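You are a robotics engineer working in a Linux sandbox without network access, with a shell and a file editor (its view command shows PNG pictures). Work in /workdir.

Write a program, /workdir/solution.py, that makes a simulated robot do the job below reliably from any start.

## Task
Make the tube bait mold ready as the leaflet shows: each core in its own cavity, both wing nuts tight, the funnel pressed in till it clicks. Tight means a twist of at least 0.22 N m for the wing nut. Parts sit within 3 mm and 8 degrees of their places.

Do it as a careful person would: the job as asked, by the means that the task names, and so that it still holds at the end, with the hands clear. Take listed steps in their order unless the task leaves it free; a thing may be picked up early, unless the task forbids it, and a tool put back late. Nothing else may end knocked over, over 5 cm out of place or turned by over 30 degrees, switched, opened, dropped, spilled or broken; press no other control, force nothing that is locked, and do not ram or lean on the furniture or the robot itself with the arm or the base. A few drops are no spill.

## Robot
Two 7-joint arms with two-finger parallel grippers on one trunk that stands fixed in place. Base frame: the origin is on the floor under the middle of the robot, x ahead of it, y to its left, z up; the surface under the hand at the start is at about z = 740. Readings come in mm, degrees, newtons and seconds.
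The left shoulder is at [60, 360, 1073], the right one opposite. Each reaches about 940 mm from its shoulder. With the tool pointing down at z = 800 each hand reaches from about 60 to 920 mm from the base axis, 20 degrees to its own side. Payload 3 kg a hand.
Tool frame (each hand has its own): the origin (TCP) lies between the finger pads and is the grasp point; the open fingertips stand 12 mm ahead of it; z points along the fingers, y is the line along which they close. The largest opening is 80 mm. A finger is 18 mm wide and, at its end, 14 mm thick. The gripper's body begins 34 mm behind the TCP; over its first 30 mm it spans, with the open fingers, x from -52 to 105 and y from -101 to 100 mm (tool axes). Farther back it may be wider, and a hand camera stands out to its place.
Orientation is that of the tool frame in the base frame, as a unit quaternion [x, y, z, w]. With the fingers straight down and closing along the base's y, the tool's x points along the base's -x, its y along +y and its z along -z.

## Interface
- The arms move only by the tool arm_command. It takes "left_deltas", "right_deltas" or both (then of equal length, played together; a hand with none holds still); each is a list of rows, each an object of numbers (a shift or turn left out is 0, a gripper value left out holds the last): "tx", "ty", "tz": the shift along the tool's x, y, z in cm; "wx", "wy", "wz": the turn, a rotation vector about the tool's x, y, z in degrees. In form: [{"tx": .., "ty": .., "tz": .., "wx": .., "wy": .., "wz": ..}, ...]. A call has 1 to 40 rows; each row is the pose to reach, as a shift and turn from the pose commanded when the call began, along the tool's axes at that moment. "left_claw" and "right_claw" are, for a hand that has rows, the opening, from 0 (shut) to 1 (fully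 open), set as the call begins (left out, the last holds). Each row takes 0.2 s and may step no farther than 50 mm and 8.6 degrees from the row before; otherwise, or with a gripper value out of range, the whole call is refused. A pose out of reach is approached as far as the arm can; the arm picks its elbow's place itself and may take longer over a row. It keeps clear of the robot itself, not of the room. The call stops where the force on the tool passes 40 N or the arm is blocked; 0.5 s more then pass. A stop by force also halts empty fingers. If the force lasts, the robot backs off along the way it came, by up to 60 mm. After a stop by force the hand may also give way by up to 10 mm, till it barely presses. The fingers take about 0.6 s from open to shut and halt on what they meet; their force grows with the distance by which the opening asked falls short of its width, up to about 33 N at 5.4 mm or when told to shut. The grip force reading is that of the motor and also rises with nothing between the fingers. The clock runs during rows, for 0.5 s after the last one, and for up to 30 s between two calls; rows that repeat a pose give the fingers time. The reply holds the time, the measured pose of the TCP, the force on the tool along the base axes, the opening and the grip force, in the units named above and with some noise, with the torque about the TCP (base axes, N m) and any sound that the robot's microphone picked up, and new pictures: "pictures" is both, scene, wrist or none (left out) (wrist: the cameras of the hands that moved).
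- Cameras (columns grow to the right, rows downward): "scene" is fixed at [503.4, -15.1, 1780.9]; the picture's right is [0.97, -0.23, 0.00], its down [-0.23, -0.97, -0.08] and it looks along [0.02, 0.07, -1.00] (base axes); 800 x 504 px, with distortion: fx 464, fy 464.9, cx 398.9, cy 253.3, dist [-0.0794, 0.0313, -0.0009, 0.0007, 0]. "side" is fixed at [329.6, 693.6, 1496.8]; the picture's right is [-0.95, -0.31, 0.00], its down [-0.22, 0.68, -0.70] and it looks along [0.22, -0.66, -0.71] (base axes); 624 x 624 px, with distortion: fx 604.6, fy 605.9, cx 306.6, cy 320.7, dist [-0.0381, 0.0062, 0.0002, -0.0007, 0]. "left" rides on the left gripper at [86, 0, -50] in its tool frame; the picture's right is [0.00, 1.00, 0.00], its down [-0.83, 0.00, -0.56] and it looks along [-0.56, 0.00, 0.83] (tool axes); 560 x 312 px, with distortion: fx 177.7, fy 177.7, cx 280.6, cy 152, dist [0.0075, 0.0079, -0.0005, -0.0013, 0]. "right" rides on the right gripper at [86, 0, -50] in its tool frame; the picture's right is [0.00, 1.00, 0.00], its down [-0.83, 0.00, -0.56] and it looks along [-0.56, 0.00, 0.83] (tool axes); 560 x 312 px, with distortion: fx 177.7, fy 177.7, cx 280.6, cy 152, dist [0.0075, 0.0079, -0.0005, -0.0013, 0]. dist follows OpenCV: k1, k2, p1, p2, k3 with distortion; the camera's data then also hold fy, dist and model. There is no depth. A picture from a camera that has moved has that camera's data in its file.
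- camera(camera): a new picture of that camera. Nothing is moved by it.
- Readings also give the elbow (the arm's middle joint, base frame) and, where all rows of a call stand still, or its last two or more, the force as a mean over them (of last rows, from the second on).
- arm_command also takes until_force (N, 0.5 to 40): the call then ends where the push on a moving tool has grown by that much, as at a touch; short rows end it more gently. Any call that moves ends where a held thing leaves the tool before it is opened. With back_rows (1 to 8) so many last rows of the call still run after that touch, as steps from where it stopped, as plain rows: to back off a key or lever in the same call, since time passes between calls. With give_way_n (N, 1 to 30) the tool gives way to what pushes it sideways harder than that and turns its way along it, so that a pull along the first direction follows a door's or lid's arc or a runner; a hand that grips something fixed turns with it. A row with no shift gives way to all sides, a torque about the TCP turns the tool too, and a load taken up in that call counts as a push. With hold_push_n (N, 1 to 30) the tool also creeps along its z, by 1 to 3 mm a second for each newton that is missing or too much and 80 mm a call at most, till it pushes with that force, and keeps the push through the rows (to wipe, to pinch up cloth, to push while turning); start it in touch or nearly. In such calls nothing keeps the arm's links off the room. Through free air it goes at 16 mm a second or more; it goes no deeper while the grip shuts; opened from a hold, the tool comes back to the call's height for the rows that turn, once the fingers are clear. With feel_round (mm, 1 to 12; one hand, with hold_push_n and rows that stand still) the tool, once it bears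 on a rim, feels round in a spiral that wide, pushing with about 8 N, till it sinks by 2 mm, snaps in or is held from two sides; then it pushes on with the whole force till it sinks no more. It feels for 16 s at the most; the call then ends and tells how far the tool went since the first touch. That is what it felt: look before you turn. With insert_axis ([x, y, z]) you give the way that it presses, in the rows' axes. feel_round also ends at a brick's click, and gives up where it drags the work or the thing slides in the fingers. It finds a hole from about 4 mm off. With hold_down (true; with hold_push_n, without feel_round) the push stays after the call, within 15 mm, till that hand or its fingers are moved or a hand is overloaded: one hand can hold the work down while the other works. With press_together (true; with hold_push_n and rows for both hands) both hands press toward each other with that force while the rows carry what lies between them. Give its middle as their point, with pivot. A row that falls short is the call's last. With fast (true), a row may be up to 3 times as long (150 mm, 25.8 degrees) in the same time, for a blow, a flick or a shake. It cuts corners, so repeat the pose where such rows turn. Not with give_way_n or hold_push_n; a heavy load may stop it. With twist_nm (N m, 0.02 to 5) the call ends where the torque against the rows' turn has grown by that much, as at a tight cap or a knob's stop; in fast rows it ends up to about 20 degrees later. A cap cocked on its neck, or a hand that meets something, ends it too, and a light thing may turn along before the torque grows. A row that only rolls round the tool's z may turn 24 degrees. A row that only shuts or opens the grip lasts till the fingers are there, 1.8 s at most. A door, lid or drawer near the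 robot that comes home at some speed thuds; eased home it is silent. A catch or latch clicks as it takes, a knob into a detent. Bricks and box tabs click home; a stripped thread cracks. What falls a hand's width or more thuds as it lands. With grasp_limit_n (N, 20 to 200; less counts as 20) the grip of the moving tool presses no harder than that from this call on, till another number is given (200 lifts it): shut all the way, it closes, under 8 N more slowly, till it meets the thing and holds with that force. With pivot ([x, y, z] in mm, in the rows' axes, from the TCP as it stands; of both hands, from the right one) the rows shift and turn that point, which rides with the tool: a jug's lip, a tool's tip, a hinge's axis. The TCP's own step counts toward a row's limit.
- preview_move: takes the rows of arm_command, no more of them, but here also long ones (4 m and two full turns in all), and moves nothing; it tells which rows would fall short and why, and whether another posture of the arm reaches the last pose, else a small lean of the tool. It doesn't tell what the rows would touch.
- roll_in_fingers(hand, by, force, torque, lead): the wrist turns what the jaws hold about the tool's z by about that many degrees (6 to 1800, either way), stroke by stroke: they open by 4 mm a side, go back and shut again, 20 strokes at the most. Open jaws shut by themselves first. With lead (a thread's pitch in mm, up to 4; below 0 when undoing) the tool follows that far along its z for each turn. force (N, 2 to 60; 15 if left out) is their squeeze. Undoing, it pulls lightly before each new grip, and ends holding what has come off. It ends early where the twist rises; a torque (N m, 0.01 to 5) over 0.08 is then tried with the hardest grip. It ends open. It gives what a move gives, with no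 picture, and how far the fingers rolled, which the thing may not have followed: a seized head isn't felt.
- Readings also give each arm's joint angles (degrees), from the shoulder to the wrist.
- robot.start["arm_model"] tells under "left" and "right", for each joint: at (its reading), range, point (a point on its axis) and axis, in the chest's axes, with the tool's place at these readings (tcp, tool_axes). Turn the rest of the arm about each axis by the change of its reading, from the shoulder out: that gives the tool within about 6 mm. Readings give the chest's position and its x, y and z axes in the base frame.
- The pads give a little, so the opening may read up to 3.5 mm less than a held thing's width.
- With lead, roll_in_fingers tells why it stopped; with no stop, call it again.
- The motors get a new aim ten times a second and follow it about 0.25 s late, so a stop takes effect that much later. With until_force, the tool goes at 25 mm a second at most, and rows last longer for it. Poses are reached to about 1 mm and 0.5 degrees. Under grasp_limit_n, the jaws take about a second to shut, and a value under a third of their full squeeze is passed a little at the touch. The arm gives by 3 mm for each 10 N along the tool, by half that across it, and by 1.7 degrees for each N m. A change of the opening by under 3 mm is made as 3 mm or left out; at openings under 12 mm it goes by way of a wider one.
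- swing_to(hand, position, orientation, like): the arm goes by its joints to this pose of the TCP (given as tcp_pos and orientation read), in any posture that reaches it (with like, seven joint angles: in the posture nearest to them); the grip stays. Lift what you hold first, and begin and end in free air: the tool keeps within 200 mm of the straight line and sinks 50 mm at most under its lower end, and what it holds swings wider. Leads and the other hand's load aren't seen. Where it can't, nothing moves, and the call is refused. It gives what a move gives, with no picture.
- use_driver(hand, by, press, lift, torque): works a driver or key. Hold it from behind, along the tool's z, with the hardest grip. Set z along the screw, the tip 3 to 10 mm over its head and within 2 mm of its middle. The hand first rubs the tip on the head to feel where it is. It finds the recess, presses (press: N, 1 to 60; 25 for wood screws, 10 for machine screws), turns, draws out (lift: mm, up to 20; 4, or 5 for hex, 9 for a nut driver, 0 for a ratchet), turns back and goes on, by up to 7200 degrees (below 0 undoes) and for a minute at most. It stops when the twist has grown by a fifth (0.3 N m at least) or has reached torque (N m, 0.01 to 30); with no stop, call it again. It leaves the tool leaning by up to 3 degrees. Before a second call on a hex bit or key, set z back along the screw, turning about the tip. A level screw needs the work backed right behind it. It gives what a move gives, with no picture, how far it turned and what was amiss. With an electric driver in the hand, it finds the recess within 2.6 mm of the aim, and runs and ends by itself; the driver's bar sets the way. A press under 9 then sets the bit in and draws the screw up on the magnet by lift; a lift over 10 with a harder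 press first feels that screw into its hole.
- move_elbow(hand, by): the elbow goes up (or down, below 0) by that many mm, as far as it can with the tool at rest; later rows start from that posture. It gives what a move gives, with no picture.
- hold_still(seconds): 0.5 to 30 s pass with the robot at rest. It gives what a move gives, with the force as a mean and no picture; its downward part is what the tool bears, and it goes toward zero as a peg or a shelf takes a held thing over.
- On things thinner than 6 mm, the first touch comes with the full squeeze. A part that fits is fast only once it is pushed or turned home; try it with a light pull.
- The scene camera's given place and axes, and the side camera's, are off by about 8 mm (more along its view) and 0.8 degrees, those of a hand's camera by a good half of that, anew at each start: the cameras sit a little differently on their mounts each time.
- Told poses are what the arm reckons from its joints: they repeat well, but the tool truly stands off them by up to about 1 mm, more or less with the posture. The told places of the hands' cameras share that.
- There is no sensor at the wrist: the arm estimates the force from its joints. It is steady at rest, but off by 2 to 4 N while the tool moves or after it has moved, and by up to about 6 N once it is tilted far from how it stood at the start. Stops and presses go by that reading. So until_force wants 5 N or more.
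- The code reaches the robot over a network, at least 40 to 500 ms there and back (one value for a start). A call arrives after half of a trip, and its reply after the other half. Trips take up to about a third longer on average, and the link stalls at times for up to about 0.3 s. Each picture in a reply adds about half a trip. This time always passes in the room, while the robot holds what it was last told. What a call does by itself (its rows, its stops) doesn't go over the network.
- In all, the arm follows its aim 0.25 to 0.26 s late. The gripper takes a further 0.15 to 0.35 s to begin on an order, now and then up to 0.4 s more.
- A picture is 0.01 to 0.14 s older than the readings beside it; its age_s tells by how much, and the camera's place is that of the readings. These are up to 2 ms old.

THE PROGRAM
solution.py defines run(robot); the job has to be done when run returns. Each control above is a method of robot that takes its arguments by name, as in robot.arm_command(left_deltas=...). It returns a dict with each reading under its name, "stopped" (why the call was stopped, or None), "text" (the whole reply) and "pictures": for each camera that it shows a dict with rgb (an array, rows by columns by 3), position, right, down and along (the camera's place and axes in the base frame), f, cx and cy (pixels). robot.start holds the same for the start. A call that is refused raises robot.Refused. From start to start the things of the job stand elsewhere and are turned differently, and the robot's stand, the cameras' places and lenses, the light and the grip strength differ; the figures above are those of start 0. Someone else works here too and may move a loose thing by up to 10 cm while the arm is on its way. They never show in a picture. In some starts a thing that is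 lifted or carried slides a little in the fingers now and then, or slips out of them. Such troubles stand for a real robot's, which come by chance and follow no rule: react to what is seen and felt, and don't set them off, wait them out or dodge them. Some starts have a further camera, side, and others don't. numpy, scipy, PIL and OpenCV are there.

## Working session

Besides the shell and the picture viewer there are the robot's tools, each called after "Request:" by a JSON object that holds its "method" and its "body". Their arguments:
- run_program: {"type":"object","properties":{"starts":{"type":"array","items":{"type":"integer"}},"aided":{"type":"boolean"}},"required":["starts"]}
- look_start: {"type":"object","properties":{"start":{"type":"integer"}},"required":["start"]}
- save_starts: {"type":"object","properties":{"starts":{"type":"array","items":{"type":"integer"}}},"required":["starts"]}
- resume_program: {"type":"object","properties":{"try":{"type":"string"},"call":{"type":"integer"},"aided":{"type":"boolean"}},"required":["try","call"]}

Start 0 reads:
clock: 0.0
left_tcp_pos: [506.7, 209.5, 1082.2]
left_orientation: [0.0, 1.0, 0.0, 0.0]
left_wrist_force: [0.0, 0.0, 0.0]
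left_wrist_torque: [0.0, 0.0, 0.0]
left_grip_width: 80.0
left_grasp_force: 0.1
left_joint angles: [11.2, -13.6, 7.1, 132.0, 1.9, 61.6, 17.1]
left_elbow: [63.0, 349.0, 1398.9]
right_tcp_pos: [553.0, -161.5, 1086.5]
right_orientation: [-0.001, 1.0, 0.0, -0.001]
right_wrist_force: [0.0, 0.0, 0.0]
right_wrist_torque: [0.0, 0.0, 0.0]
right_grip_width: 80.0
right_grasp_force: 0.1
right_joint angles: [15.9, -3.4, 5.9, 120.2, 0.4, 63.2, 21.5]
right_elbow: [117.9, -335.0, 1392.9]
chest position: [-0.1, -0.2, 1073.1]
chest axes: [[1.0, 0.0, 0.0], [0.0, 1.0, 0.0], [0.0, 0.0, 1.0]]
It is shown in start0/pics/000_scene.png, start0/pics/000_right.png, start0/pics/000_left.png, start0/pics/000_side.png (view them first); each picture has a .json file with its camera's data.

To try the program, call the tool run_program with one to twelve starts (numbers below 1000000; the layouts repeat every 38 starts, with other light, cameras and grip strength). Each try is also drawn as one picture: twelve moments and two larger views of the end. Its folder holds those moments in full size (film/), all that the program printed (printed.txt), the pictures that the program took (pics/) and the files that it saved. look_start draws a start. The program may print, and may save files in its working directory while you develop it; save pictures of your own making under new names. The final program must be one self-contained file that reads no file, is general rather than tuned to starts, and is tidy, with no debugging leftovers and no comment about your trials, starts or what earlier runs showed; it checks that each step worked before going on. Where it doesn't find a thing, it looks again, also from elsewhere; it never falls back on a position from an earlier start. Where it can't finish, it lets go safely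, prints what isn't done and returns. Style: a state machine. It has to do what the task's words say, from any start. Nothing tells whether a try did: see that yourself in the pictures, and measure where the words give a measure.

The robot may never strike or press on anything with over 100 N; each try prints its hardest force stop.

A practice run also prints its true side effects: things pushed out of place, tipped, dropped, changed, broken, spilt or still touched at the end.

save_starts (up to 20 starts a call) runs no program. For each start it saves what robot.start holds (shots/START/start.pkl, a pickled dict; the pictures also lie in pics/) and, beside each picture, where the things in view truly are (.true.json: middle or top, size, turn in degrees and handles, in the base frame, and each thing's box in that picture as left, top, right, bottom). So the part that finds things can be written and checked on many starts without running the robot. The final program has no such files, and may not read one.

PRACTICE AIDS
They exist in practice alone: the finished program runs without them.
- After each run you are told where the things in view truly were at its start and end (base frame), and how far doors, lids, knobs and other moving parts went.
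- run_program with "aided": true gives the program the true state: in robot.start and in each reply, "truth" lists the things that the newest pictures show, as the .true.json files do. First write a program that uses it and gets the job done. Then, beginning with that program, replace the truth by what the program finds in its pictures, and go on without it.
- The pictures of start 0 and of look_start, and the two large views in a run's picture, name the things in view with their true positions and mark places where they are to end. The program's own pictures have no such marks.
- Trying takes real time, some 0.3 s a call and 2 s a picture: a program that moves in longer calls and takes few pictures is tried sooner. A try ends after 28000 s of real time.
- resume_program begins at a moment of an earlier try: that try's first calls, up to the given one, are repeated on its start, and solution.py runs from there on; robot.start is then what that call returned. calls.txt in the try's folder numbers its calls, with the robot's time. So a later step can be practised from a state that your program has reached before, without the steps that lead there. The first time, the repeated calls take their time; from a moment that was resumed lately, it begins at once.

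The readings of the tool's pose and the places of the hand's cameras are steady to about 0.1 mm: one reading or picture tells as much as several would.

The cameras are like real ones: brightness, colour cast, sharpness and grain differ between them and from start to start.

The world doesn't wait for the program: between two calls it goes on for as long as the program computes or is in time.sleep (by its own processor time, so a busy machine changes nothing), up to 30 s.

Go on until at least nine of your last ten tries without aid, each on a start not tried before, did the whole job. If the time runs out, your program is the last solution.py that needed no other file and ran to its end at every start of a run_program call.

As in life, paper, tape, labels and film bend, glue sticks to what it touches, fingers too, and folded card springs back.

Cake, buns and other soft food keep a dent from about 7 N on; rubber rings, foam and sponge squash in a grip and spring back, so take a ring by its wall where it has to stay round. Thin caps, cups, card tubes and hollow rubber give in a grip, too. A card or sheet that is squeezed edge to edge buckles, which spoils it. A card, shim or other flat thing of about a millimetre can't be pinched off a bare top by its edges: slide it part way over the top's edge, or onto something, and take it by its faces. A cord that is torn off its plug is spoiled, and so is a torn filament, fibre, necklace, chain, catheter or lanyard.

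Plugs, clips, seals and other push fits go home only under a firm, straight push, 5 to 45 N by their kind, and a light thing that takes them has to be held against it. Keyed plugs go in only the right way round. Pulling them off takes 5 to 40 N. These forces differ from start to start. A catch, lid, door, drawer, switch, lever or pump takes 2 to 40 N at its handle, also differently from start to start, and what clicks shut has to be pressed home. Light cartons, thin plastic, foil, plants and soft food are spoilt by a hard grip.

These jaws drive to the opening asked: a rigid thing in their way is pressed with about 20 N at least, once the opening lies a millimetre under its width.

```bash
cd /workdir; ls -laR . | head -50; cat start0/pics/*.json; nproc; free -g; python3 -V; pip list 2>/dev/null
```

```text
.:
total 16
drwxr-xr-x  4 agent agent 4096 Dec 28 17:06 .
drwxr-xr-x 22 root  root  4096 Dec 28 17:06 ..
drwxr-xr-x  2 agent agent 4096 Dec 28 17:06 pics
drwxr-xr-x  3 agent agent 4096 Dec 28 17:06 start0

./pics:
total 8
drwxr-xr-x 2 agent agent 4096 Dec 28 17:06 .
drwxr-xr-x 4 agent agent 4096 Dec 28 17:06 ..

./start0:
total 12
drwxr-xr-x 3 agent agent 4096 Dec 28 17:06 .
drwxr-xr-x 4 agent agent 4096 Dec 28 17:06 ..
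drwxr-xr-x 2 agent agent 4096 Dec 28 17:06 pics

./start0/pics:
total 1440
drwxr-xr-x 2 agent agent   4096 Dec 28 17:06 .
drwxr-xr-x 3 agent agent   4096 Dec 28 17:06 ..
-rw-r--r-- 1 agent agent    272 Jan  1  1970 000_left.json
-rw-r--r-- 1 agent agent 254394 Jan  1  1970 000_left.png
-rw-r--r-- 1 agent agent    272 Jan  1  1970 000_right.json
-rw-r--r-- 1 agent agent 220532 Jan  1  1970 000_right.png
-rw-r--r-- 1 agent agent    274 Jan  1  1970 000_scene.json
-rw-r--r-- 1 agent agent 513614 Jan  1  1970 000_scene.png
-rw-r--r-- 1 agent agent    276 Jan  1  1970 000_side.json
-rw-r--r-- 1 agent agent 453725 Jan  1  1970 000_side.png
{"position": [421.2, 209.6, 1133.2], "right": [0.0002, 1.0, 0.0008], "down": [0.8268, -0.0006, 0.5626], "along": [0.5626, 0.0005, -0.8268], "f": 177.7, "cx": 280.6, "cy": 152.0, "fy": 177.7, "dist": [0.0075, 0.0079, -0.0005, -0.0013, 0], "model": "radial", "age_s": 0.039}{"position": [466.9, -161.5, 1136.4], "right": [-0.0022, 1.0, 0.0007], "down": [0.8277, 0.0015, 0.5612], "along": [0.5612, 0.0018, -0.8277], "f": 177.7, "cx": 280.6, "cy": 152.0, "fy": 177.7, "dist": [0.0075, 0.0079, -0.0005, -0.0013, 0], "model": "radial", "age_s": 0.04}{"position": [503.4, -15.1, 1780.9], "right": [0.9724, -0.2333, 0.0], "down": [-0.2326, -0.9696, -0.076], "along": [0.0177, 0.0739, -0.9971], "f": 464.0, "cx": 398.9, "cy": 253.3, "fy": 464.9, "dist": [-0.0794, 0.0313, -0.0009, 0.0007, 0], "model": "radial", "age_s": 0.091}{"position": [329.6, 693.6, 1496.8], "right": [-0.9503, -0.3115, 0.0], "down": [-0.2226, 0.6792, -0.6994], "along": [0.2178, -0.6646, -0.7147], "f": 604.6, "cx": 306.6, "cy": 320.7, "fy": 605.9, "dist": [-0.0381, 0.0062, 0.0002, -0.0007, 0], "model": "radial", "age_s": 0.116}2
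               total        used        free      shared  buff/cache   available
Mem:               3           0           3           0           0           3
Swap:              0           0           0
Python 3.13.15
```

View /workdir/start0/pics/000_scene.png

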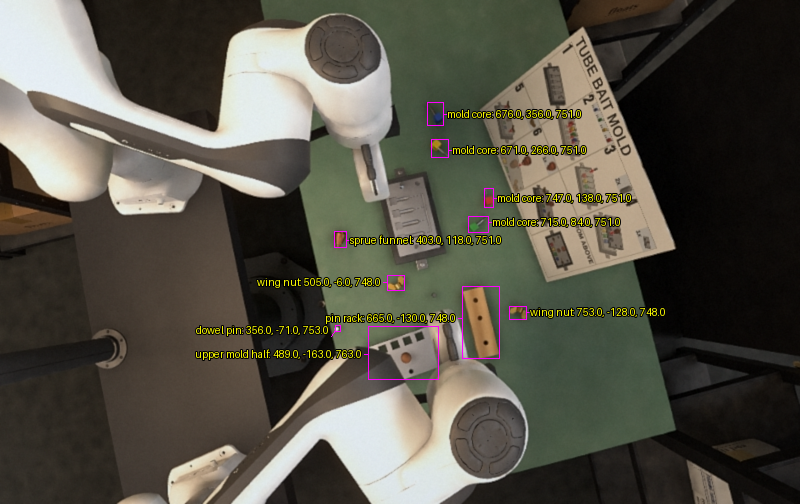

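View /workdir/start0/pics/000_right.png

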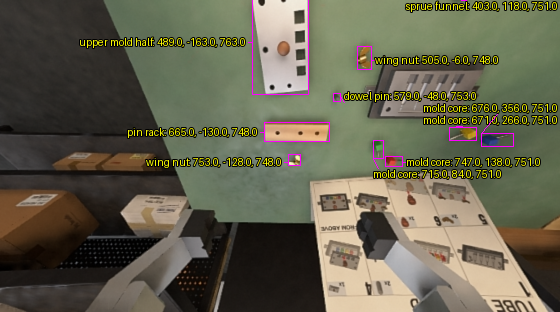

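View /workdir/start0/pics/000_left.png

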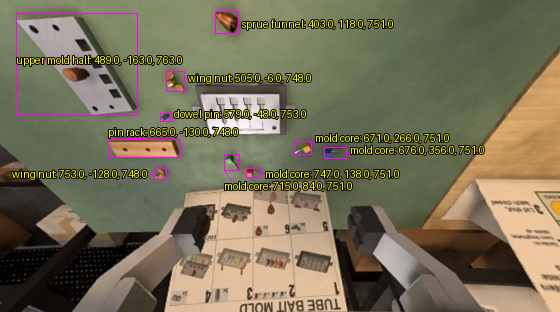

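View /workdir/start0/pics/000_side.png

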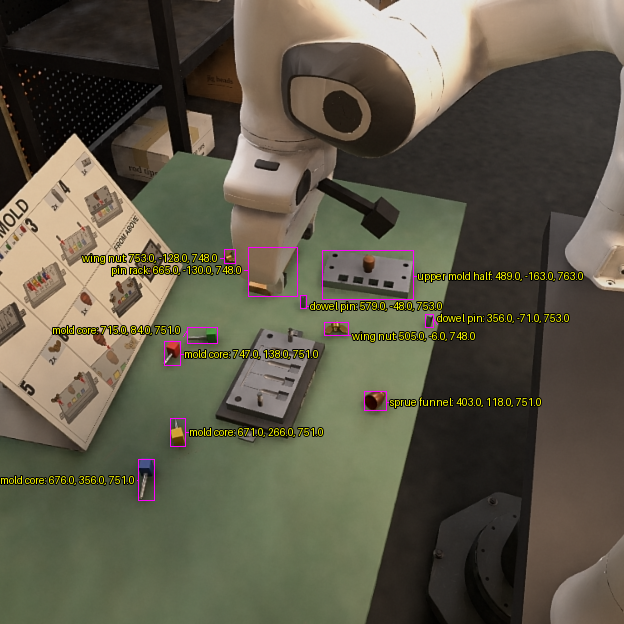

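Request:
{"method": "save_starts", "body": {"starts": [0,1,2,3,4,5,6,7,8,9,10,11,12,13,14,15,16,17,18,19]}}

```text
shots/0: start.pkl, pics/000_scene.true.json, pics/000_right.true.json, pics/000_left.true.json, pics/000_side.true.json
shots/1: start.pkl, pics/000_scene.true.json, pics/000_right.true.json, pics/000_left.true.json, pics/000_side.true.json
shots/2: start.pkl, pics/000_scene.true.json, pics/000_right.true.json, pics/000_left.true.json, pics/000_side.true.json
shots/3: start.pkl, pics/000_scene.true.json, pics/000_right.true.json, pics/000_left.true.json, pics/000_side.true.json
shots/4: start.pkl, pics/000_scene.true.json, pics/000_right.true.json, pics/000_left.true.json, pics/000_side.true.json
shots/5: start.pkl, pics/000_scene.true.json, pics/000_right.true.json, pics/000_left.true.json, pics/000_side.true.json
shots/6: start.pkl, pics/000_scene.true.json, pics/000_right.true.json, pics/000_left.true.json, pics/000_side.true.json
shots/7: start.pkl, pics/000_scene.true.json, pics/000_right.true.json, pics/000_left.true.json, pics/000_side.true.json
shots/8: start.pkl, pics/000_scene.true.json, pics/000_right.true.json, pics/000_left.true.json, pics/000_side.true.json
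shots/9: start.pkl, pics/000_scene.true.json, pics/000_right.true.json, pics/000_left.true.json, pics/000_side.true.json
shots/10: start.pkl, pics/000_scene.true.json, pics/000_right.true.json, pics/000_left.true.json, pics/000_side.true.json
shots/11: start.pkl, pics/000_scene.true.json, pics/000_right.true.json, pics/000_left.true.json, pics/000_side.true.json
shots/12: start.pkl, pics/000_scene.true.json, pics/000_right.true.json, pics/000_left.true.json, pics/000_side.true.json
shots/13: start.pkl, pics/000_scene.true.json, pics/000_right.true.json, pics/000_left.true.json, pics/000_side.true.json
shots/14: start.pkl, pics/000_scene.true.json, pics/000_right.true.json, pics/000_left.true.json, pics/000_side.true.json
shots/15: start.pkl, pics/000_scene.true.json, pics/000_right.true.json, pics/000_left.true.json, pics/000_side.true.json
shots/16: start.pkl, pics/000_scene.true.json, pics/000_right.true.json, pics/000_left.true.json, pics/000_side.true.json
shots/17: start.pkl, pics/000_scene.true.json, pics/000_right.true.json, pics/000_left.true.json, pics/000_side.true.json
shots/18: start.pkl, pics/000_scene.true.json, pics/000_right.true.json, pics/000_left.true.json, pics/000_side.true.json
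shots/19: start.pkl, pics/000_scene.true.json, pics/000_right.true.json, pics/000_left.true.json, pics/000_side.true.json
```

Request:
{"method": "look_start", "body": {"start": 1}}

```text
clock: 0.0
left_tcp_pos: [609.1, 140.5, 1005.9]
left_orientation: [0.0, 1.0, 0.0, 0.0]
left_wrist_force: [0.0, 0.0, 0.0]
left_wrist_torque: [0.0, 0.0, 0.0]
left_grip_width: 80.0
left_grasp_force: 0.0
left_joint angles: [16.9, 11.2, 5.1, 114.1, -1.2, 54.8, 22.6]
left_elbow: [194.0, 312.1, 1366.9]
right_tcp_pos: [493.2, -422.3, 1098.6]
right_orientation: [0.0, 1.0, 0.0, 0.0]
right_wrist_force: [0.0, 0.0, 0.0]
right_wrist_torque: [0.0, 0.0, 0.0]
right_grip_width: 80.0
right_grasp_force: 0.1
right_joint angles: [-7.7, -20.3, -0.5, 136.0, -0.2, 64.3, -8.0]
right_elbow: [28.2, -356.2, 1398.0]
chest position: [0.1, -0.1, 1073.0]
chest axes: [[1.0, 0.0004, 0.0], [-0.0004, 1.0, 0.0], [0.0, 0.0, 1.0]]
pictures: runs/002_start1/pics/000_scene.png, runs/002_start1/pics/000_right.png, runs/002_start1/pics/000_left.png, runs/002_start1/pics/000_side.png
```

View /workdir/runs/002_start1/pics/000_scene.png

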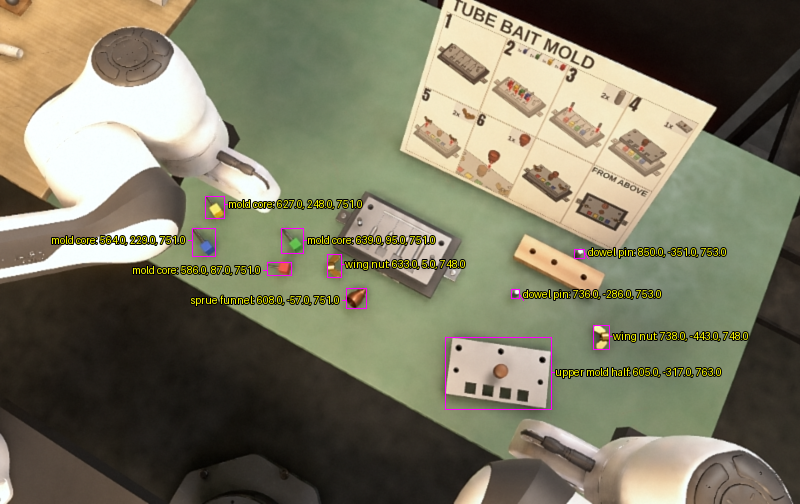

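Request:
{"method": "save_starts", "body": {"starts": [20,21,22,23,24,25,26,27,28,29,30,31,32,33,34,35,36,37]}}

```text
shots/20: start.pkl, pics/000_scene.true.json, pics/000_right.true.json, pics/000_left.true.json, pics/000_side.true.json
shots/21: start.pkl, pics/000_scene.true.json, pics/000_right.true.json, pics/000_left.true.json, pics/000_side.true.json
shots/22: start.pkl, pics/000_scene.true.json, pics/000_right.true.json, pics/000_left.true.json, pics/000_side.true.json
shots/23: start.pkl, pics/000_scene.true.json, pics/000_right.true.json, pics/000_left.true.json, pics/000_side.true.json
shots/24: start.pkl, pics/000_scene.true.json, pics/000_right.true.json, pics/000_left.true.json, pics/000_side.true.json
shots/25: start.pkl, pics/000_scene.true.json, pics/000_right.true.json, pics/000_left.true.json, pics/000_side.true.json
shots/26: start.pkl, pics/000_scene.true.json, pics/000_right.true.json, pics/000_left.true.json, pics/000_side.true.json
shots/27: start.pkl, pics/000_scene.true.json, pics/000_right.true.json, pics/000_left.true.json, pics/000_side.true.json
shots/28: start.pkl, pics/000_scene.true.json, pics/000_right.true.json, pics/000_left.true.json, pics/000_side.true.json
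shots/29: start.pkl, pics/000_scene.true.json, pics/000_right.true.json, pics/000_left.true.json, pics/000_side.true.json
shots/30: start.pkl, pics/000_scene.true.json, pics/000_right.true.json, pics/000_left.true.json, pics/000_side.true.json
shots/31: start.pkl, pics/000_scene.true.json, pics/000_right.true.json, pics/000_left.true.json, pics/000_side.true.json
shots/32: start.pkl, pics/000_scene.true.json, pics/000_right.true.json, pics/000_left.true.json, pics/000_side.true.json
shots/33: start.pkl, pics/000_scene.true.json, pics/000_right.true.json, pics/000_left.true.json, pics/000_side.true.json
shots/34: start.pkl, pics/000_scene.true.json, pics/000_right.true.json, pics/000_left.true.json, pics/000_side.true.json
shots/35: start.pkl, pics/000_scene.true.json, pics/000_right.true.json, pics/000_left.true.json, pics/000_side.true.json
shots/36: start.pkl, pics/000_scene.true.json, pics/000_right.true.json, pics/000_left.true.json, pics/000_side.true.json
shots/37: start.pkl, pics/000_scene.true.json, pics/000_right.true.json, pics/000_left.true.json, pics/000_side.true.json
```

```bash
cd /workdir; mkdir -p dev view; cat > dev/sheet.py <<'E'
import pickle,sys,numpy as np,cv2
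for k in range(0,38,6):
    ims=[]
    for i in range(k,min(k+6,38)):
        s=pickle.load(open(f'shots/{i}/start.pkl','rb'))
        im=s['pictures']['scene']['rgb'][:,:,::-1].copy()
        cv2.putText(im,f"{i} {list(s['pictures'])} {im.shape}",(5,20),0,0.6,(0,255,255),2)
        ims.append(cv2.resize(im,(800,504)))
    while len(ims)<6: ims.append(np.zeros_like(ims[0]))
    cv2.imwrite(f'view/sheet{k}.png',np.vstack([np.hstack(ims[j:j+2]) for j in (0,2,4)]))
E
python3 dev/sheet.py; python3 - <<'E'
import pickle,json,numpy as np
for i in range(38):
    s=pickle.load(open(f'/workdir/shots/{i}/start.pkl','rb'))
    p=s['pictures']
    print(i,[(c,p[c]['rgb'].shape[:2],p[c]['f']) for c in p if c!='right'],p['scene']['position'].round(),s['chest position'],s['left_tcp_pos'],s['right_tcp_pos'])
E
```

```text
0 [('scene', (504, 800), 464.0), ('left', (312, 560), 177.7), ('side', (624, 624), 604.6)] [ 503.  -15. 1781.] [-0.1, -0.2, 1073.1] [506.7, 209.5, 1082.2] [553.0, -161.5, 1086.5]
1 [('scene', (504, 800), 618.7), ('left', (312, 560), 177.7), ('side', (624, 624), 656.8)] [ 420. -227. 1776.] [0.1, -0.1, 1073.0] [609.1, 140.5, 1005.9] [493.2, -422.3, 1098.6]
2 [('scene', (504, 800), 412.3), ('left', (312, 560), 177.7), ('side', (624, 624), 703.1)] [ 797. -255. 1730.] [-0.2, -0.1, 1073.1] [583.3, 249.6, 1014.1] [552.1, -235.2, 1040.4]
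3 [('scene', (504, 800), 550.1), ('left', (312, 560), 177.7), ('side', (624, 624), 644.6)] [ 331.  -83. 1773.] [0.1, -0.1, 1073.1] [406.5, 59.2, 1090.1] [546.8, -426.0, 1093.5]
4 [('scene', (504, 800), 551.2), ('left', (312, 560), 177.7), ('side', (624, 624), 812.2)] [ 785.  -34. 1810.] [0.1, 0.1, 1072.9] [661.7, 187.2, 1064.9] [593.1, -257.6, 1019.2]
5 [('scene', (504, 800), 457.8), ('left', (312, 560), 177.7), ('side', (624, 624), 812.2)] [ 646.  255. 1758.] [-0.1, 0.1, 1073.1] [486.0, 340.4, 1059.7] [571.1, -142.1, 1063.8]
6 [('scene', (504, 800), 618.7), ('left', (312, 560), 177.7), ('side', (624, 624), 812.2)] [ 309.   74. 1780.] [-0.2, -0.1, 1073.1] [594.7, 311.6, 1049.5] [587.2, -198.6, 1083.0]
7 [('scene', (504, 800), 447.3), ('left', (312, 560), 177.7), ('side', (624, 624), 615.2)] [ 485. -102. 1791.] [-0.1, -0.1, 1073.0] [543.0, 208.8, 1099.0] [597.3, -296.7, 1031.2]
8 [('scene', (504, 800), 597.5), ('left', (312, 560), 177.7), ('side', (624, 624), 812.2)] [ 879.  379. 1626.] [-0.1, -0.1, 1073.0] [557.8, 178.4, 1073.6] [628.5, -219.7, 1014.1]
9 [('scene', (504, 800), 503.2), ('left', (312, 560), 177.7), ('side', (624, 624), 538.3)] [ 439.  -55. 1848.] [-0.0, -0.0, 1073.1] [580.8, 237.3, 1068.0] [591.5, -341.8, 999.7]
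10 [('scene', (504, 800), 492.3), ('left', (312, 560), 177.7), ('side', (624, 624), 529.4)] [ 253.   45. 1804.] [0.1, -0.1, 1072.9] [591.1, 278.7, 1041.2] [545.0, -278.3, 1081.1]
11 [('scene', (504, 800), 562.6), ('left', (312, 560), 177.7), ('side', (624, 624), 620.6)] [ 533. -171. 1772.] [0.0, -0.1, 1073.0] [644.4, 150.0, 1087.1] [511.0, -266.6, 1002.4]
12 [('scene', (504, 800), 581.4), ('left', (312, 560), 177.7), ('side', (624, 624), 524.4)] [ 2.730e+02 -1.000e+00  1.801e+03] [-0.0, 0.0, 1073.0] [593.7, 253.5, 1011.5] [512.6, -239.3, 1019.0]
13 [('scene', (504, 800), 590.3), ('left', (312, 560), 177.7), ('side', (624, 624), 797.7)] [ 452. -139. 1821.] [-0.1, 0.0, 1073.0] [475.1, 204.7, 1082.2] [504.2, -268.2, 1060.9]
14 [('scene', (504, 800), 467.4), ('left', (312, 560), 177.7), ('side', (624, 624), 606.9)] [ 219.  132. 1775.] [0.0, -0.4, 1073.0] [520.4, 344.9, 1096.6] [544.0, -108.7, 1082.1]
15 [('scene', (504, 800), 530.4), ('left', (312, 560), 177.7), ('side', (624, 624), 812.2)] [ 458. -128. 1806.] [-0.0, 0.0, 1073.0] [578.8, 229.9, 1071.3] [636.7, -281.2, 1057.3]
16 [('scene', (504, 800), 468.2), ('left', (312, 560), 177.7), ('side', (624, 624), 763.5)] [ 850.  580. 1460.] [-0.1, -0.1, 1072.9] [536.4, 151.9, 1009.9] [503.8, -342.2, 1020.1]
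17 [('scene', (504, 800), 516.5), ('left', (312, 560), 177.7), ('side', (624, 624), 547.8)] [ 269. -154. 1806.] [0.0, 0.0, 1072.8] [562.5, 276.7, 1071.5] [609.4, -320.6, 1067.7]
18 [('scene', (504, 800), 474.1), ('left', (312, 560), 177.7), ('side', (624, 624), 812.2)] [ 696.  -95. 1789.] [0.2, 0.0, 1073.1] [671.0, 155.5, 1102.1] [474.1, -263.7, 1067.3]
19 [('scene', (504, 800), 525.2), ('left', (312, 560), 177.7), ('side', (624, 624), 575.0)] [ 534.  352. 1786.] [-0.1, -0.2, 1073.0] [524.4, 271.9, 1032.8] [585.5, -192.9, 1023.1]
20 [('scene', (504, 800), 474.3), ('left', (312, 560), 177.7), ('side', (624, 624), 555.0)] [ 686. -231. 1832.] [0.1, -0.2, 1072.8] [548.1, 126.7, 1011.4] [507.7, -413.9, 1046.2]
21 [('scene', (504, 800), 618.7), ('left', (312, 560), 177.7), ('side', (624, 624), 763.0)] [ 179.  -50. 1731.] [0.0, 0.0, 1073.0] [546.7, 211.9, 1090.3] [483.6, -271.1, 1026.2]
22 [('scene', (504, 800), 570.7), ('left', (312, 560), 177.7), ('side', (624, 624), 638.2)] [ 494.  229. 1736.] [0.0, 0.2, 1073.0] [499.0, 226.4, 1047.7] [513.7, -236.9, 1092.2]
23 [('scene', (504, 800), 569.3), ('left', (312, 560), 177.7), ('side', (624, 624), 536.8)] [ 675. -303. 2154.] [0.1, 0.0, 1073.0] [530.3, 183.1, 1041.5] [612.4, -311.3, 1000.2]
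24 [('scene', (504, 800), 468.5), ('left', (312, 560), 177.7), ('side', (624, 624), 793.8)] [ 622.   36. 1841.] [0.1, 0.2, 1072.9] [486.7, 193.8, 1107.5] [588.7, -223.8, 1026.0]
25 [('scene', (504, 800), 500.1), ('left', (312, 560), 177.7), ('side', (624, 624), 774.5)] [ 364. -123. 1754.] [-0.0, -0.0, 1072.7] [537.6, 126.0, 1065.8] [547.8, -292.1, 1069.5]
26 [('scene', (504, 800), 533.1), ('left', (312, 560), 177.7), ('side', (624, 624), 631.8)] [ 455.  -86. 1775.] [0.0, -0.1, 1073.1] [641.7, 232.1, 1078.7] [535.7, -216.4, 1094.5]
27 [('scene', (504, 800), 570.9), ('left', (312, 560), 177.7), ('side', (624, 624), 609.0)] [ 486.  -30. 1774.] [-0.0, -0.1, 1072.9] [558.7, 265.9, 1035.3] [501.0, -206.6, 1042.1]
28 [('scene', (504, 800), 529.5), ('left', (312, 560), 177.7), ('side', (624, 624), 812.2)] [7.510e+02 1.000e+00 1.845e+03] [0.1, -0.1, 1073.0] [558.3, 221.1, 1058.7] [501.6, -280.3, 1038.7]
29 [('scene', (504, 800), 618.7), ('left', (312, 560), 177.7), ('side', (624, 624), 678.7)] [ 830.   11. 2230.] [0.1, -0.2, 1073.0] [612.1, 202.1, 1078.8] [511.4, -273.1, 1000.2]
30 [('scene', (504, 800), 618.7), ('left', (312, 560), 177.7), ('side', (624, 624), 551.4)] [  89.  -73. 2074.] [-0.0, -0.1, 1073.1] [561.9, 321.3, 1102.4] [632.3, -281.9, 1014.0]
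31 [('scene', (504, 800), 618.7), ('left', (312, 560), 177.7), ('side', (624, 624), 609.3)] [  37. -809. 1666.] [-0.0, 0.1, 1073.0] [649.5, 180.1, 1070.2] [490.1, -197.0, 1083.9]
32 [('scene', (504, 800), 466.8), ('left', (312, 560), 177.7), ('side', (624, 624), 812.2)] [ 430.   35. 1748.] [0.1, -0.1, 1073.0] [490.1, 244.2, 1060.3] [589.9, -267.9, 1106.5]
33 [('scene', (504, 800), 608.8), ('left', (312, 560), 177.7), ('side', (624, 624), 812.2)] [ 252.    7. 1751.] [-0.1, 0.0, 1072.8] [605.9, 245.3, 1099.5] [509.8, -172.5, 1048.9]
34 [('scene', (504, 800), 598.3), ('left', (312, 560), 177.7), ('side', (624, 624), 812.2)] [ 881.  -96. 1721.] [0.1, 0.0, 1072.9] [601.5, 121.1, 1106.4] [589.8, -337.8, 1046.1]
35 [('scene', (504, 800), 480.6), ('left', (312, 560), 177.7), ('side', (624, 624), 796.6)] [ 707.  198. 1860.] [-0.1, -0.1, 1072.8] [495.1, 308.0, 1065.8] [538.7, -191.2, 1019.7]
36 [('scene', (504, 800), 618.7), ('left', (312, 560), 177.7), ('side', (624, 624), 779.5)] [ 467. -306. 1792.] [0.1, -0.1, 1073.0] [521.3, 100.1, 1085.0] [470.0, -275.5, 1034.9]
37 [('scene', (504, 800), 509.2), ('left', (312, 560), 177.7), ('side', (624, 624), 733.5)] [ 379.  -44. 1806.] [-0.1, 0.2, 1073.0] [623.7, 315.0, 1101.1] [556.6, -301.5, 1018.5]
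```

View /workdir/view/sheet0.png

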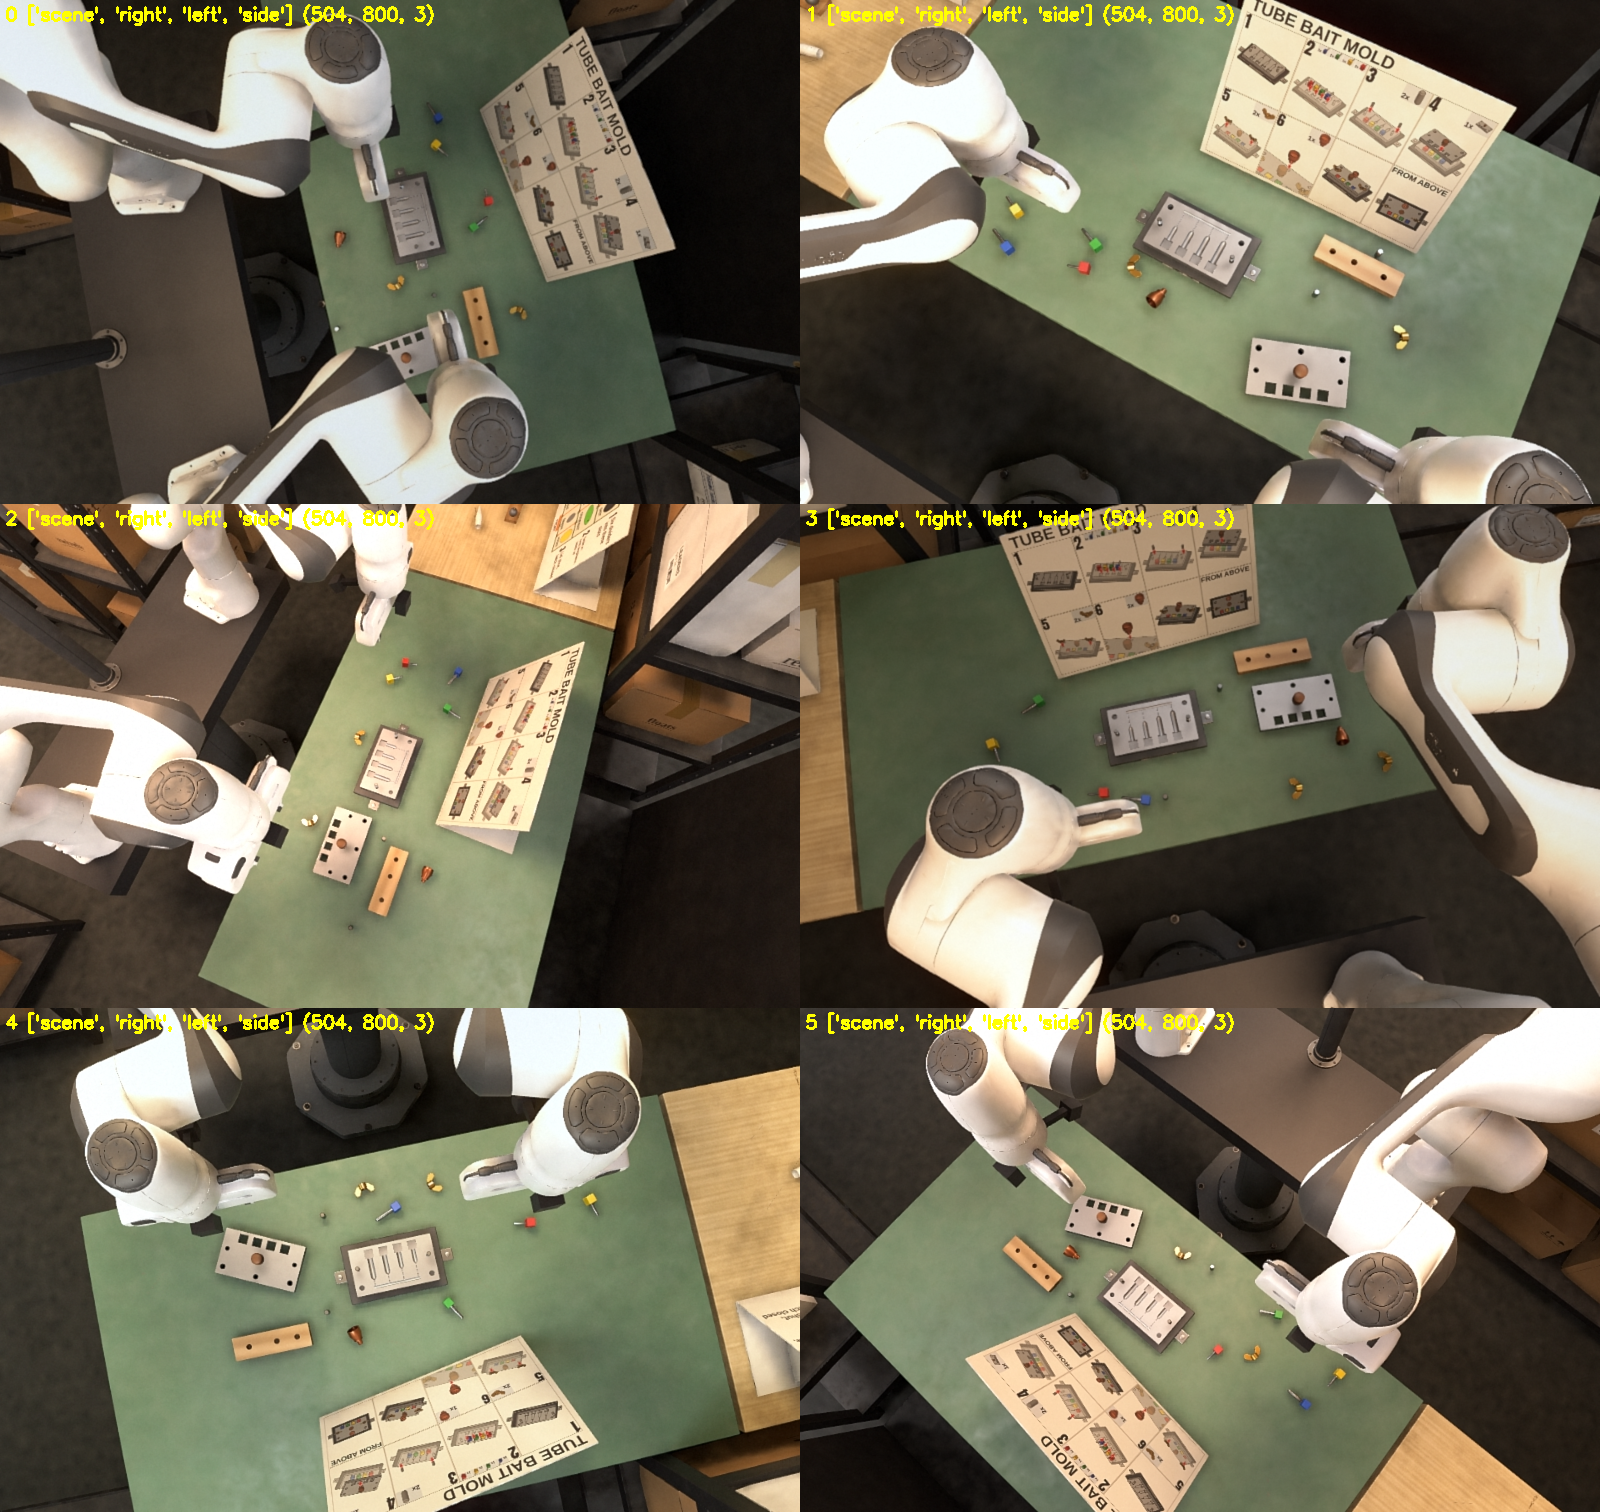

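View /workdir/view/sheet6.png

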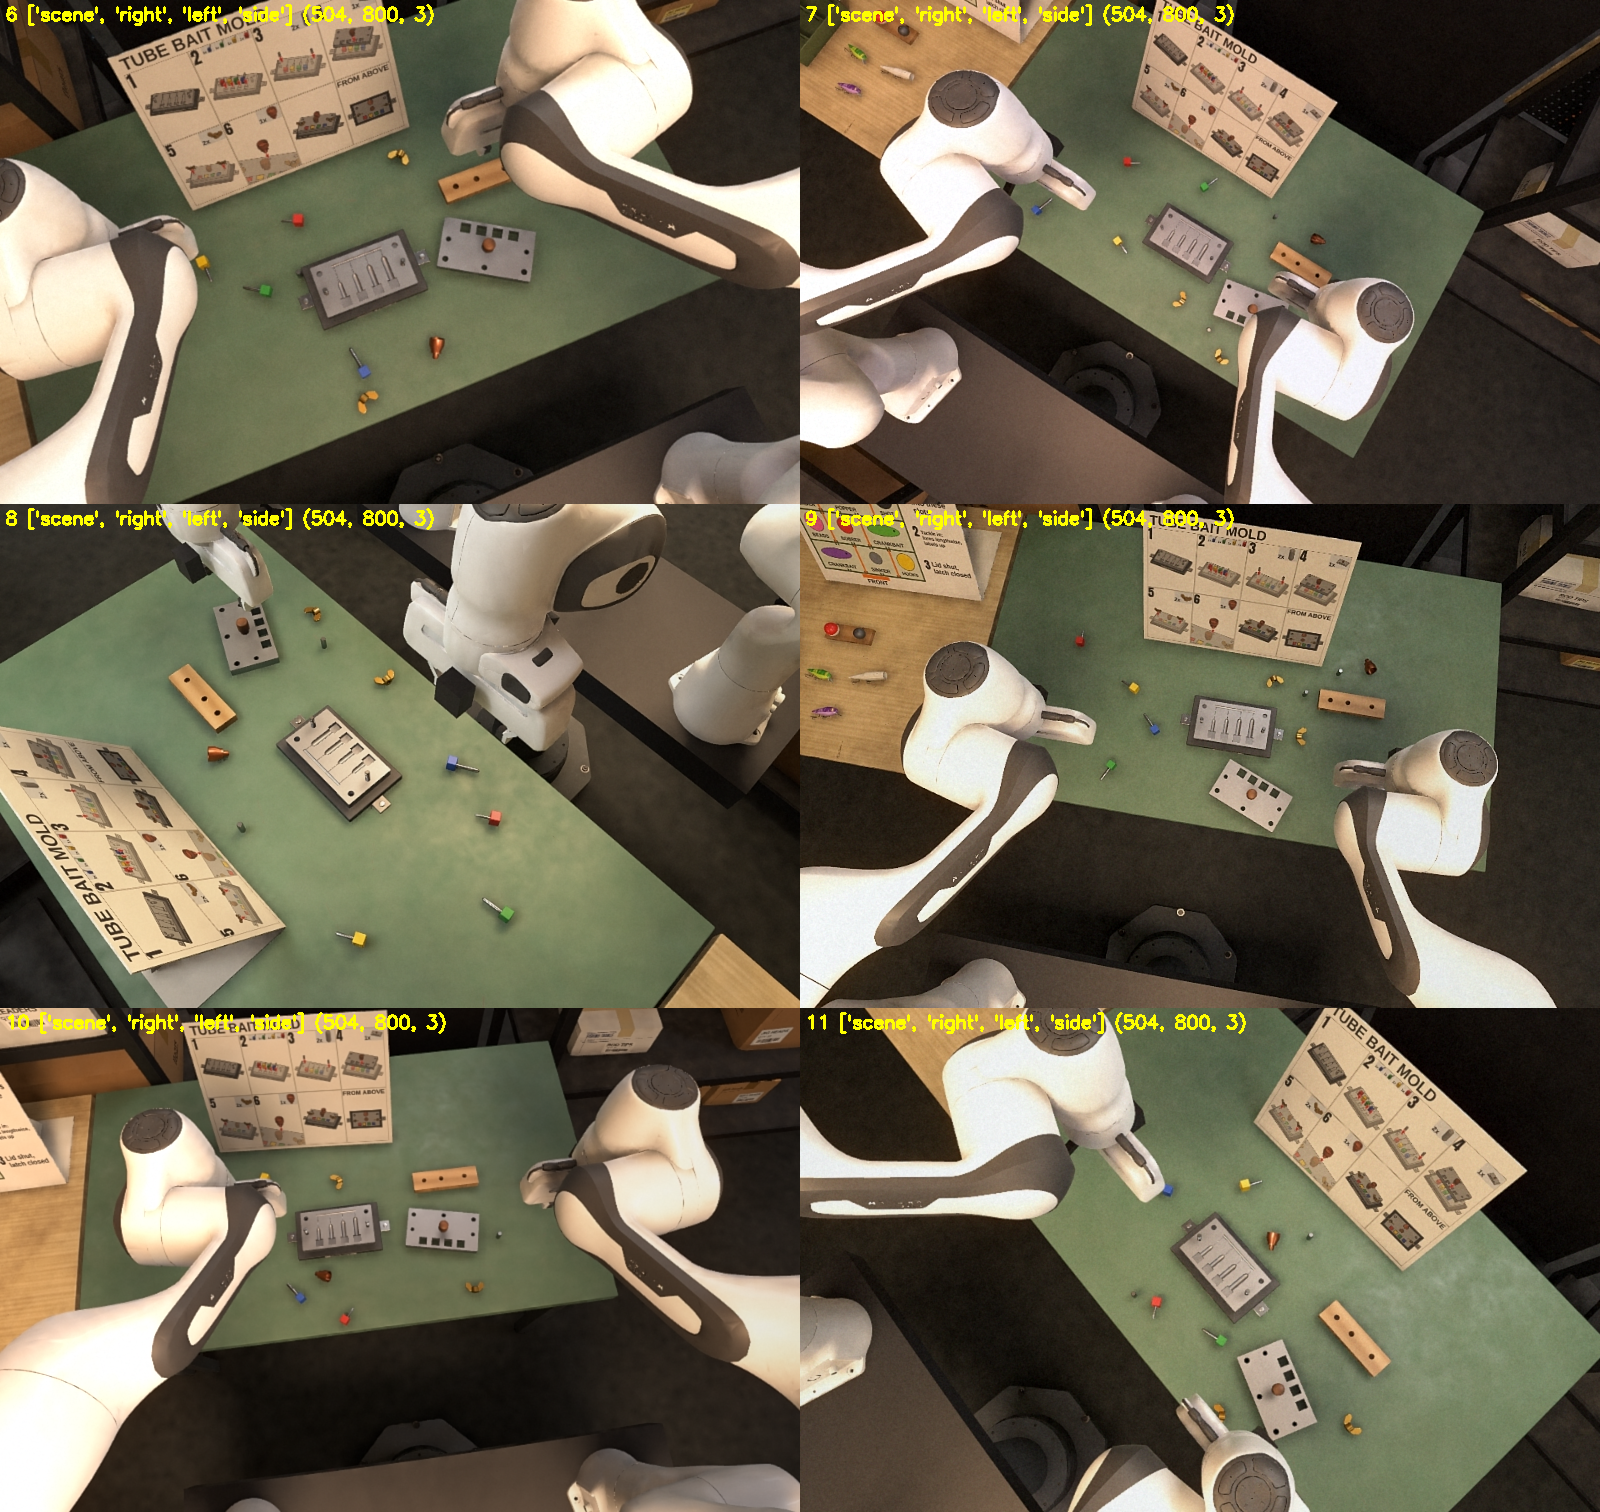

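```bash
cd /workdir; cat > dev/truth.py <<'E'
import json,glob
def truth(i):
    out=[]
    for f in glob.glob(f'/workdir/shots/{i}/pics/*.true.json'):
        for t in json.load(open(f))['things']:
            if not any(o['name']==t['name'] and o.get('centre')==t.get('centre') for o in out): out.append(t)
    return out
E
python3 - <<'E'
import sys; sys.path.insert(0,'/workdir/dev')
from truth import truth
import collections,numpy as np
d=collections.defaultdict(list)
for i in range(38):
    T=truth(i)
    for t in T: d[t['name']].append(t)
    print(i,len(T),end='; ')
print()
for n,l in d.items():
    c=np.array([t['centre'] for t in l])
    print(n,len(l),c.min(0),c.max(0),collections.Counter((tuple(t['size']),t['tilt'],tuple(t['foot_top_z'])) for t in l), set(k for t in l for k in t))
print(sorted(t['yaw'] for t in d['upper mold half']))
print(sorted(t['yaw'] for t in d['pin rack']))
E
```

```text
0 11; 1 10; 2 12; 3 11; 4 11; 5 11; 6 11; 7 11; 8 12; 9 11; 10 11; 11 11; 12 12; 13 11; 14 11; 15 11; 16 12; 17 11; 18 12; 19 11; 20 11; 21 11; 22 10; 23 11; 24 11; 25 11; 26 11; 27 11; 28 11; 29 11; 30 11; 31 12; 32 11; 33 12; 34 11; 35 11; 36 10; 37 11; 
mold core 152 [ 404. -207.  751.] [889. 497. 751.] Counter({((16.0, 40.0, 23.0), 0, (740.0, 763.0)): 38, ((16.0, 45.0, 23.0), 0, (740.0, 763.0)): 38, ((16.0, 50.0, 23.0), 0, (740.0, 763.0)): 38, ((16.0, 55.0, 23.0), 0, (740.0, 763.0)): 38}) {'size', 'tilt', 'yaw', 'name', 'centre', 'box', 'foot_top_z'}
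dowel pin 76 [ 356. -402.  753.] [911. 227. 753.] Counter({((10.0, 10.0, 26.0), 0, (740.0, 766.0)): 76}) {'size', 'tilt', 'yaw', 'name', 'centre', 'box', 'foot_top_z'}
upper mold half 38 [ 473. -403.  763.] [802.  89. 763.] Counter({((160.0, 90.0, 46.0), 0, (740.0, 786.0)): 38}) {'size', 'tilt', 'yaw', 'name', 'centre', 'box', 'foot_top_z'}
wing nut 76 [ 378. -494.  748.] [879. 329. 748.] Counter({((40.0, 16.0, 22.0), 90, (740.0, 756.0)): 75, ((40.0, 16.0, 22.0), 90, (734.0, 761.0)): 1}) {'size', 'tilt', 'yaw', 'name', 'centre', 'box', 'foot_top_z'}
sprue funnel 38 [ 403. -422.  751.] [915. 175. 751.] Counter({((26.0, 26.0, 34.0), 73, (733.0, 768.0)): 36, ((26.0, 26.0, 34.0), 73, (729.0, 772.0)): 2}) {'size', 'tilt', 'yaw', 'name', 'centre', 'box', 'foot_top_z'}
pin rack 35 [ 665. -330.  748.] [ 865. -130.  748.] Counter({((150.0, 44.0, 16.0), 0, (740.0, 756.0)): 35}) {'size', 'tilt', 'yaw', 'name', 'centre', 'box', 'foot_top_z'}
mold leaflet 7 [876. -73. 873.] [956. 138. 873.] Counter({((420.0, 193.0, 265.0), 0, (740.0, 1005.0)): 7}) {'size', 'tilt', 'yaw', 'name', 'centre', 'box', 'foot_top_z'}
[-174.0, -164.0, -119.0, -116.0, -113.0, -108.0, -105.0, -103.0, -102.0, -101.0, -96.0, -92.0, -89.0, -88.0, -86.0, -85.0, -80.0, -70.0, -70.0, -66.0, -65.0, -44.0, -23.0, -13.0, 9.0, 58.0, 68.0, 72.0, 82.0, 84.0, 91.0, 99.0, 109.0, 124.0, 125.0, 168.0, 171.0, 173.0]
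[-90.0, -90.0, -90.0, -90.0, -90.0, -90.0, -90.0, -90.0, -90.0, -90.0, -90.0, -90.0, -90.0, -90.0, -90.0, -90.0, -90.0, -90.0, -90.0, -90.0, -90.0, -90.0, -90.0, -90.0, -90.0, -90.0, -90.0, -90.0, -90.0, -90.0, -90.0, -90.0, -90.0, -90.0, -90.0]
```

```bash
cd /workdir; python3 - <<'E'
import pickle,cv2,numpy as np
s=pickle.load(open('shots/1/start.pkl','rb'))
im=s['pictures']['scene']['rgb'][:,:,::-1]
src=np.float32([[446,-8],[716,106],[621,253],[401,150]])
dst=np.float32([[0,0],[1500,0],[1500,1000],[0,1000]])
cv2.imwrite('view/a.png',cv2.warpPerspective(im,cv2.getPerspectiveTransform(src,dst),(1500,1000),flags=cv2.INTER_CUBIC))
E
```

```text
(no output)
```

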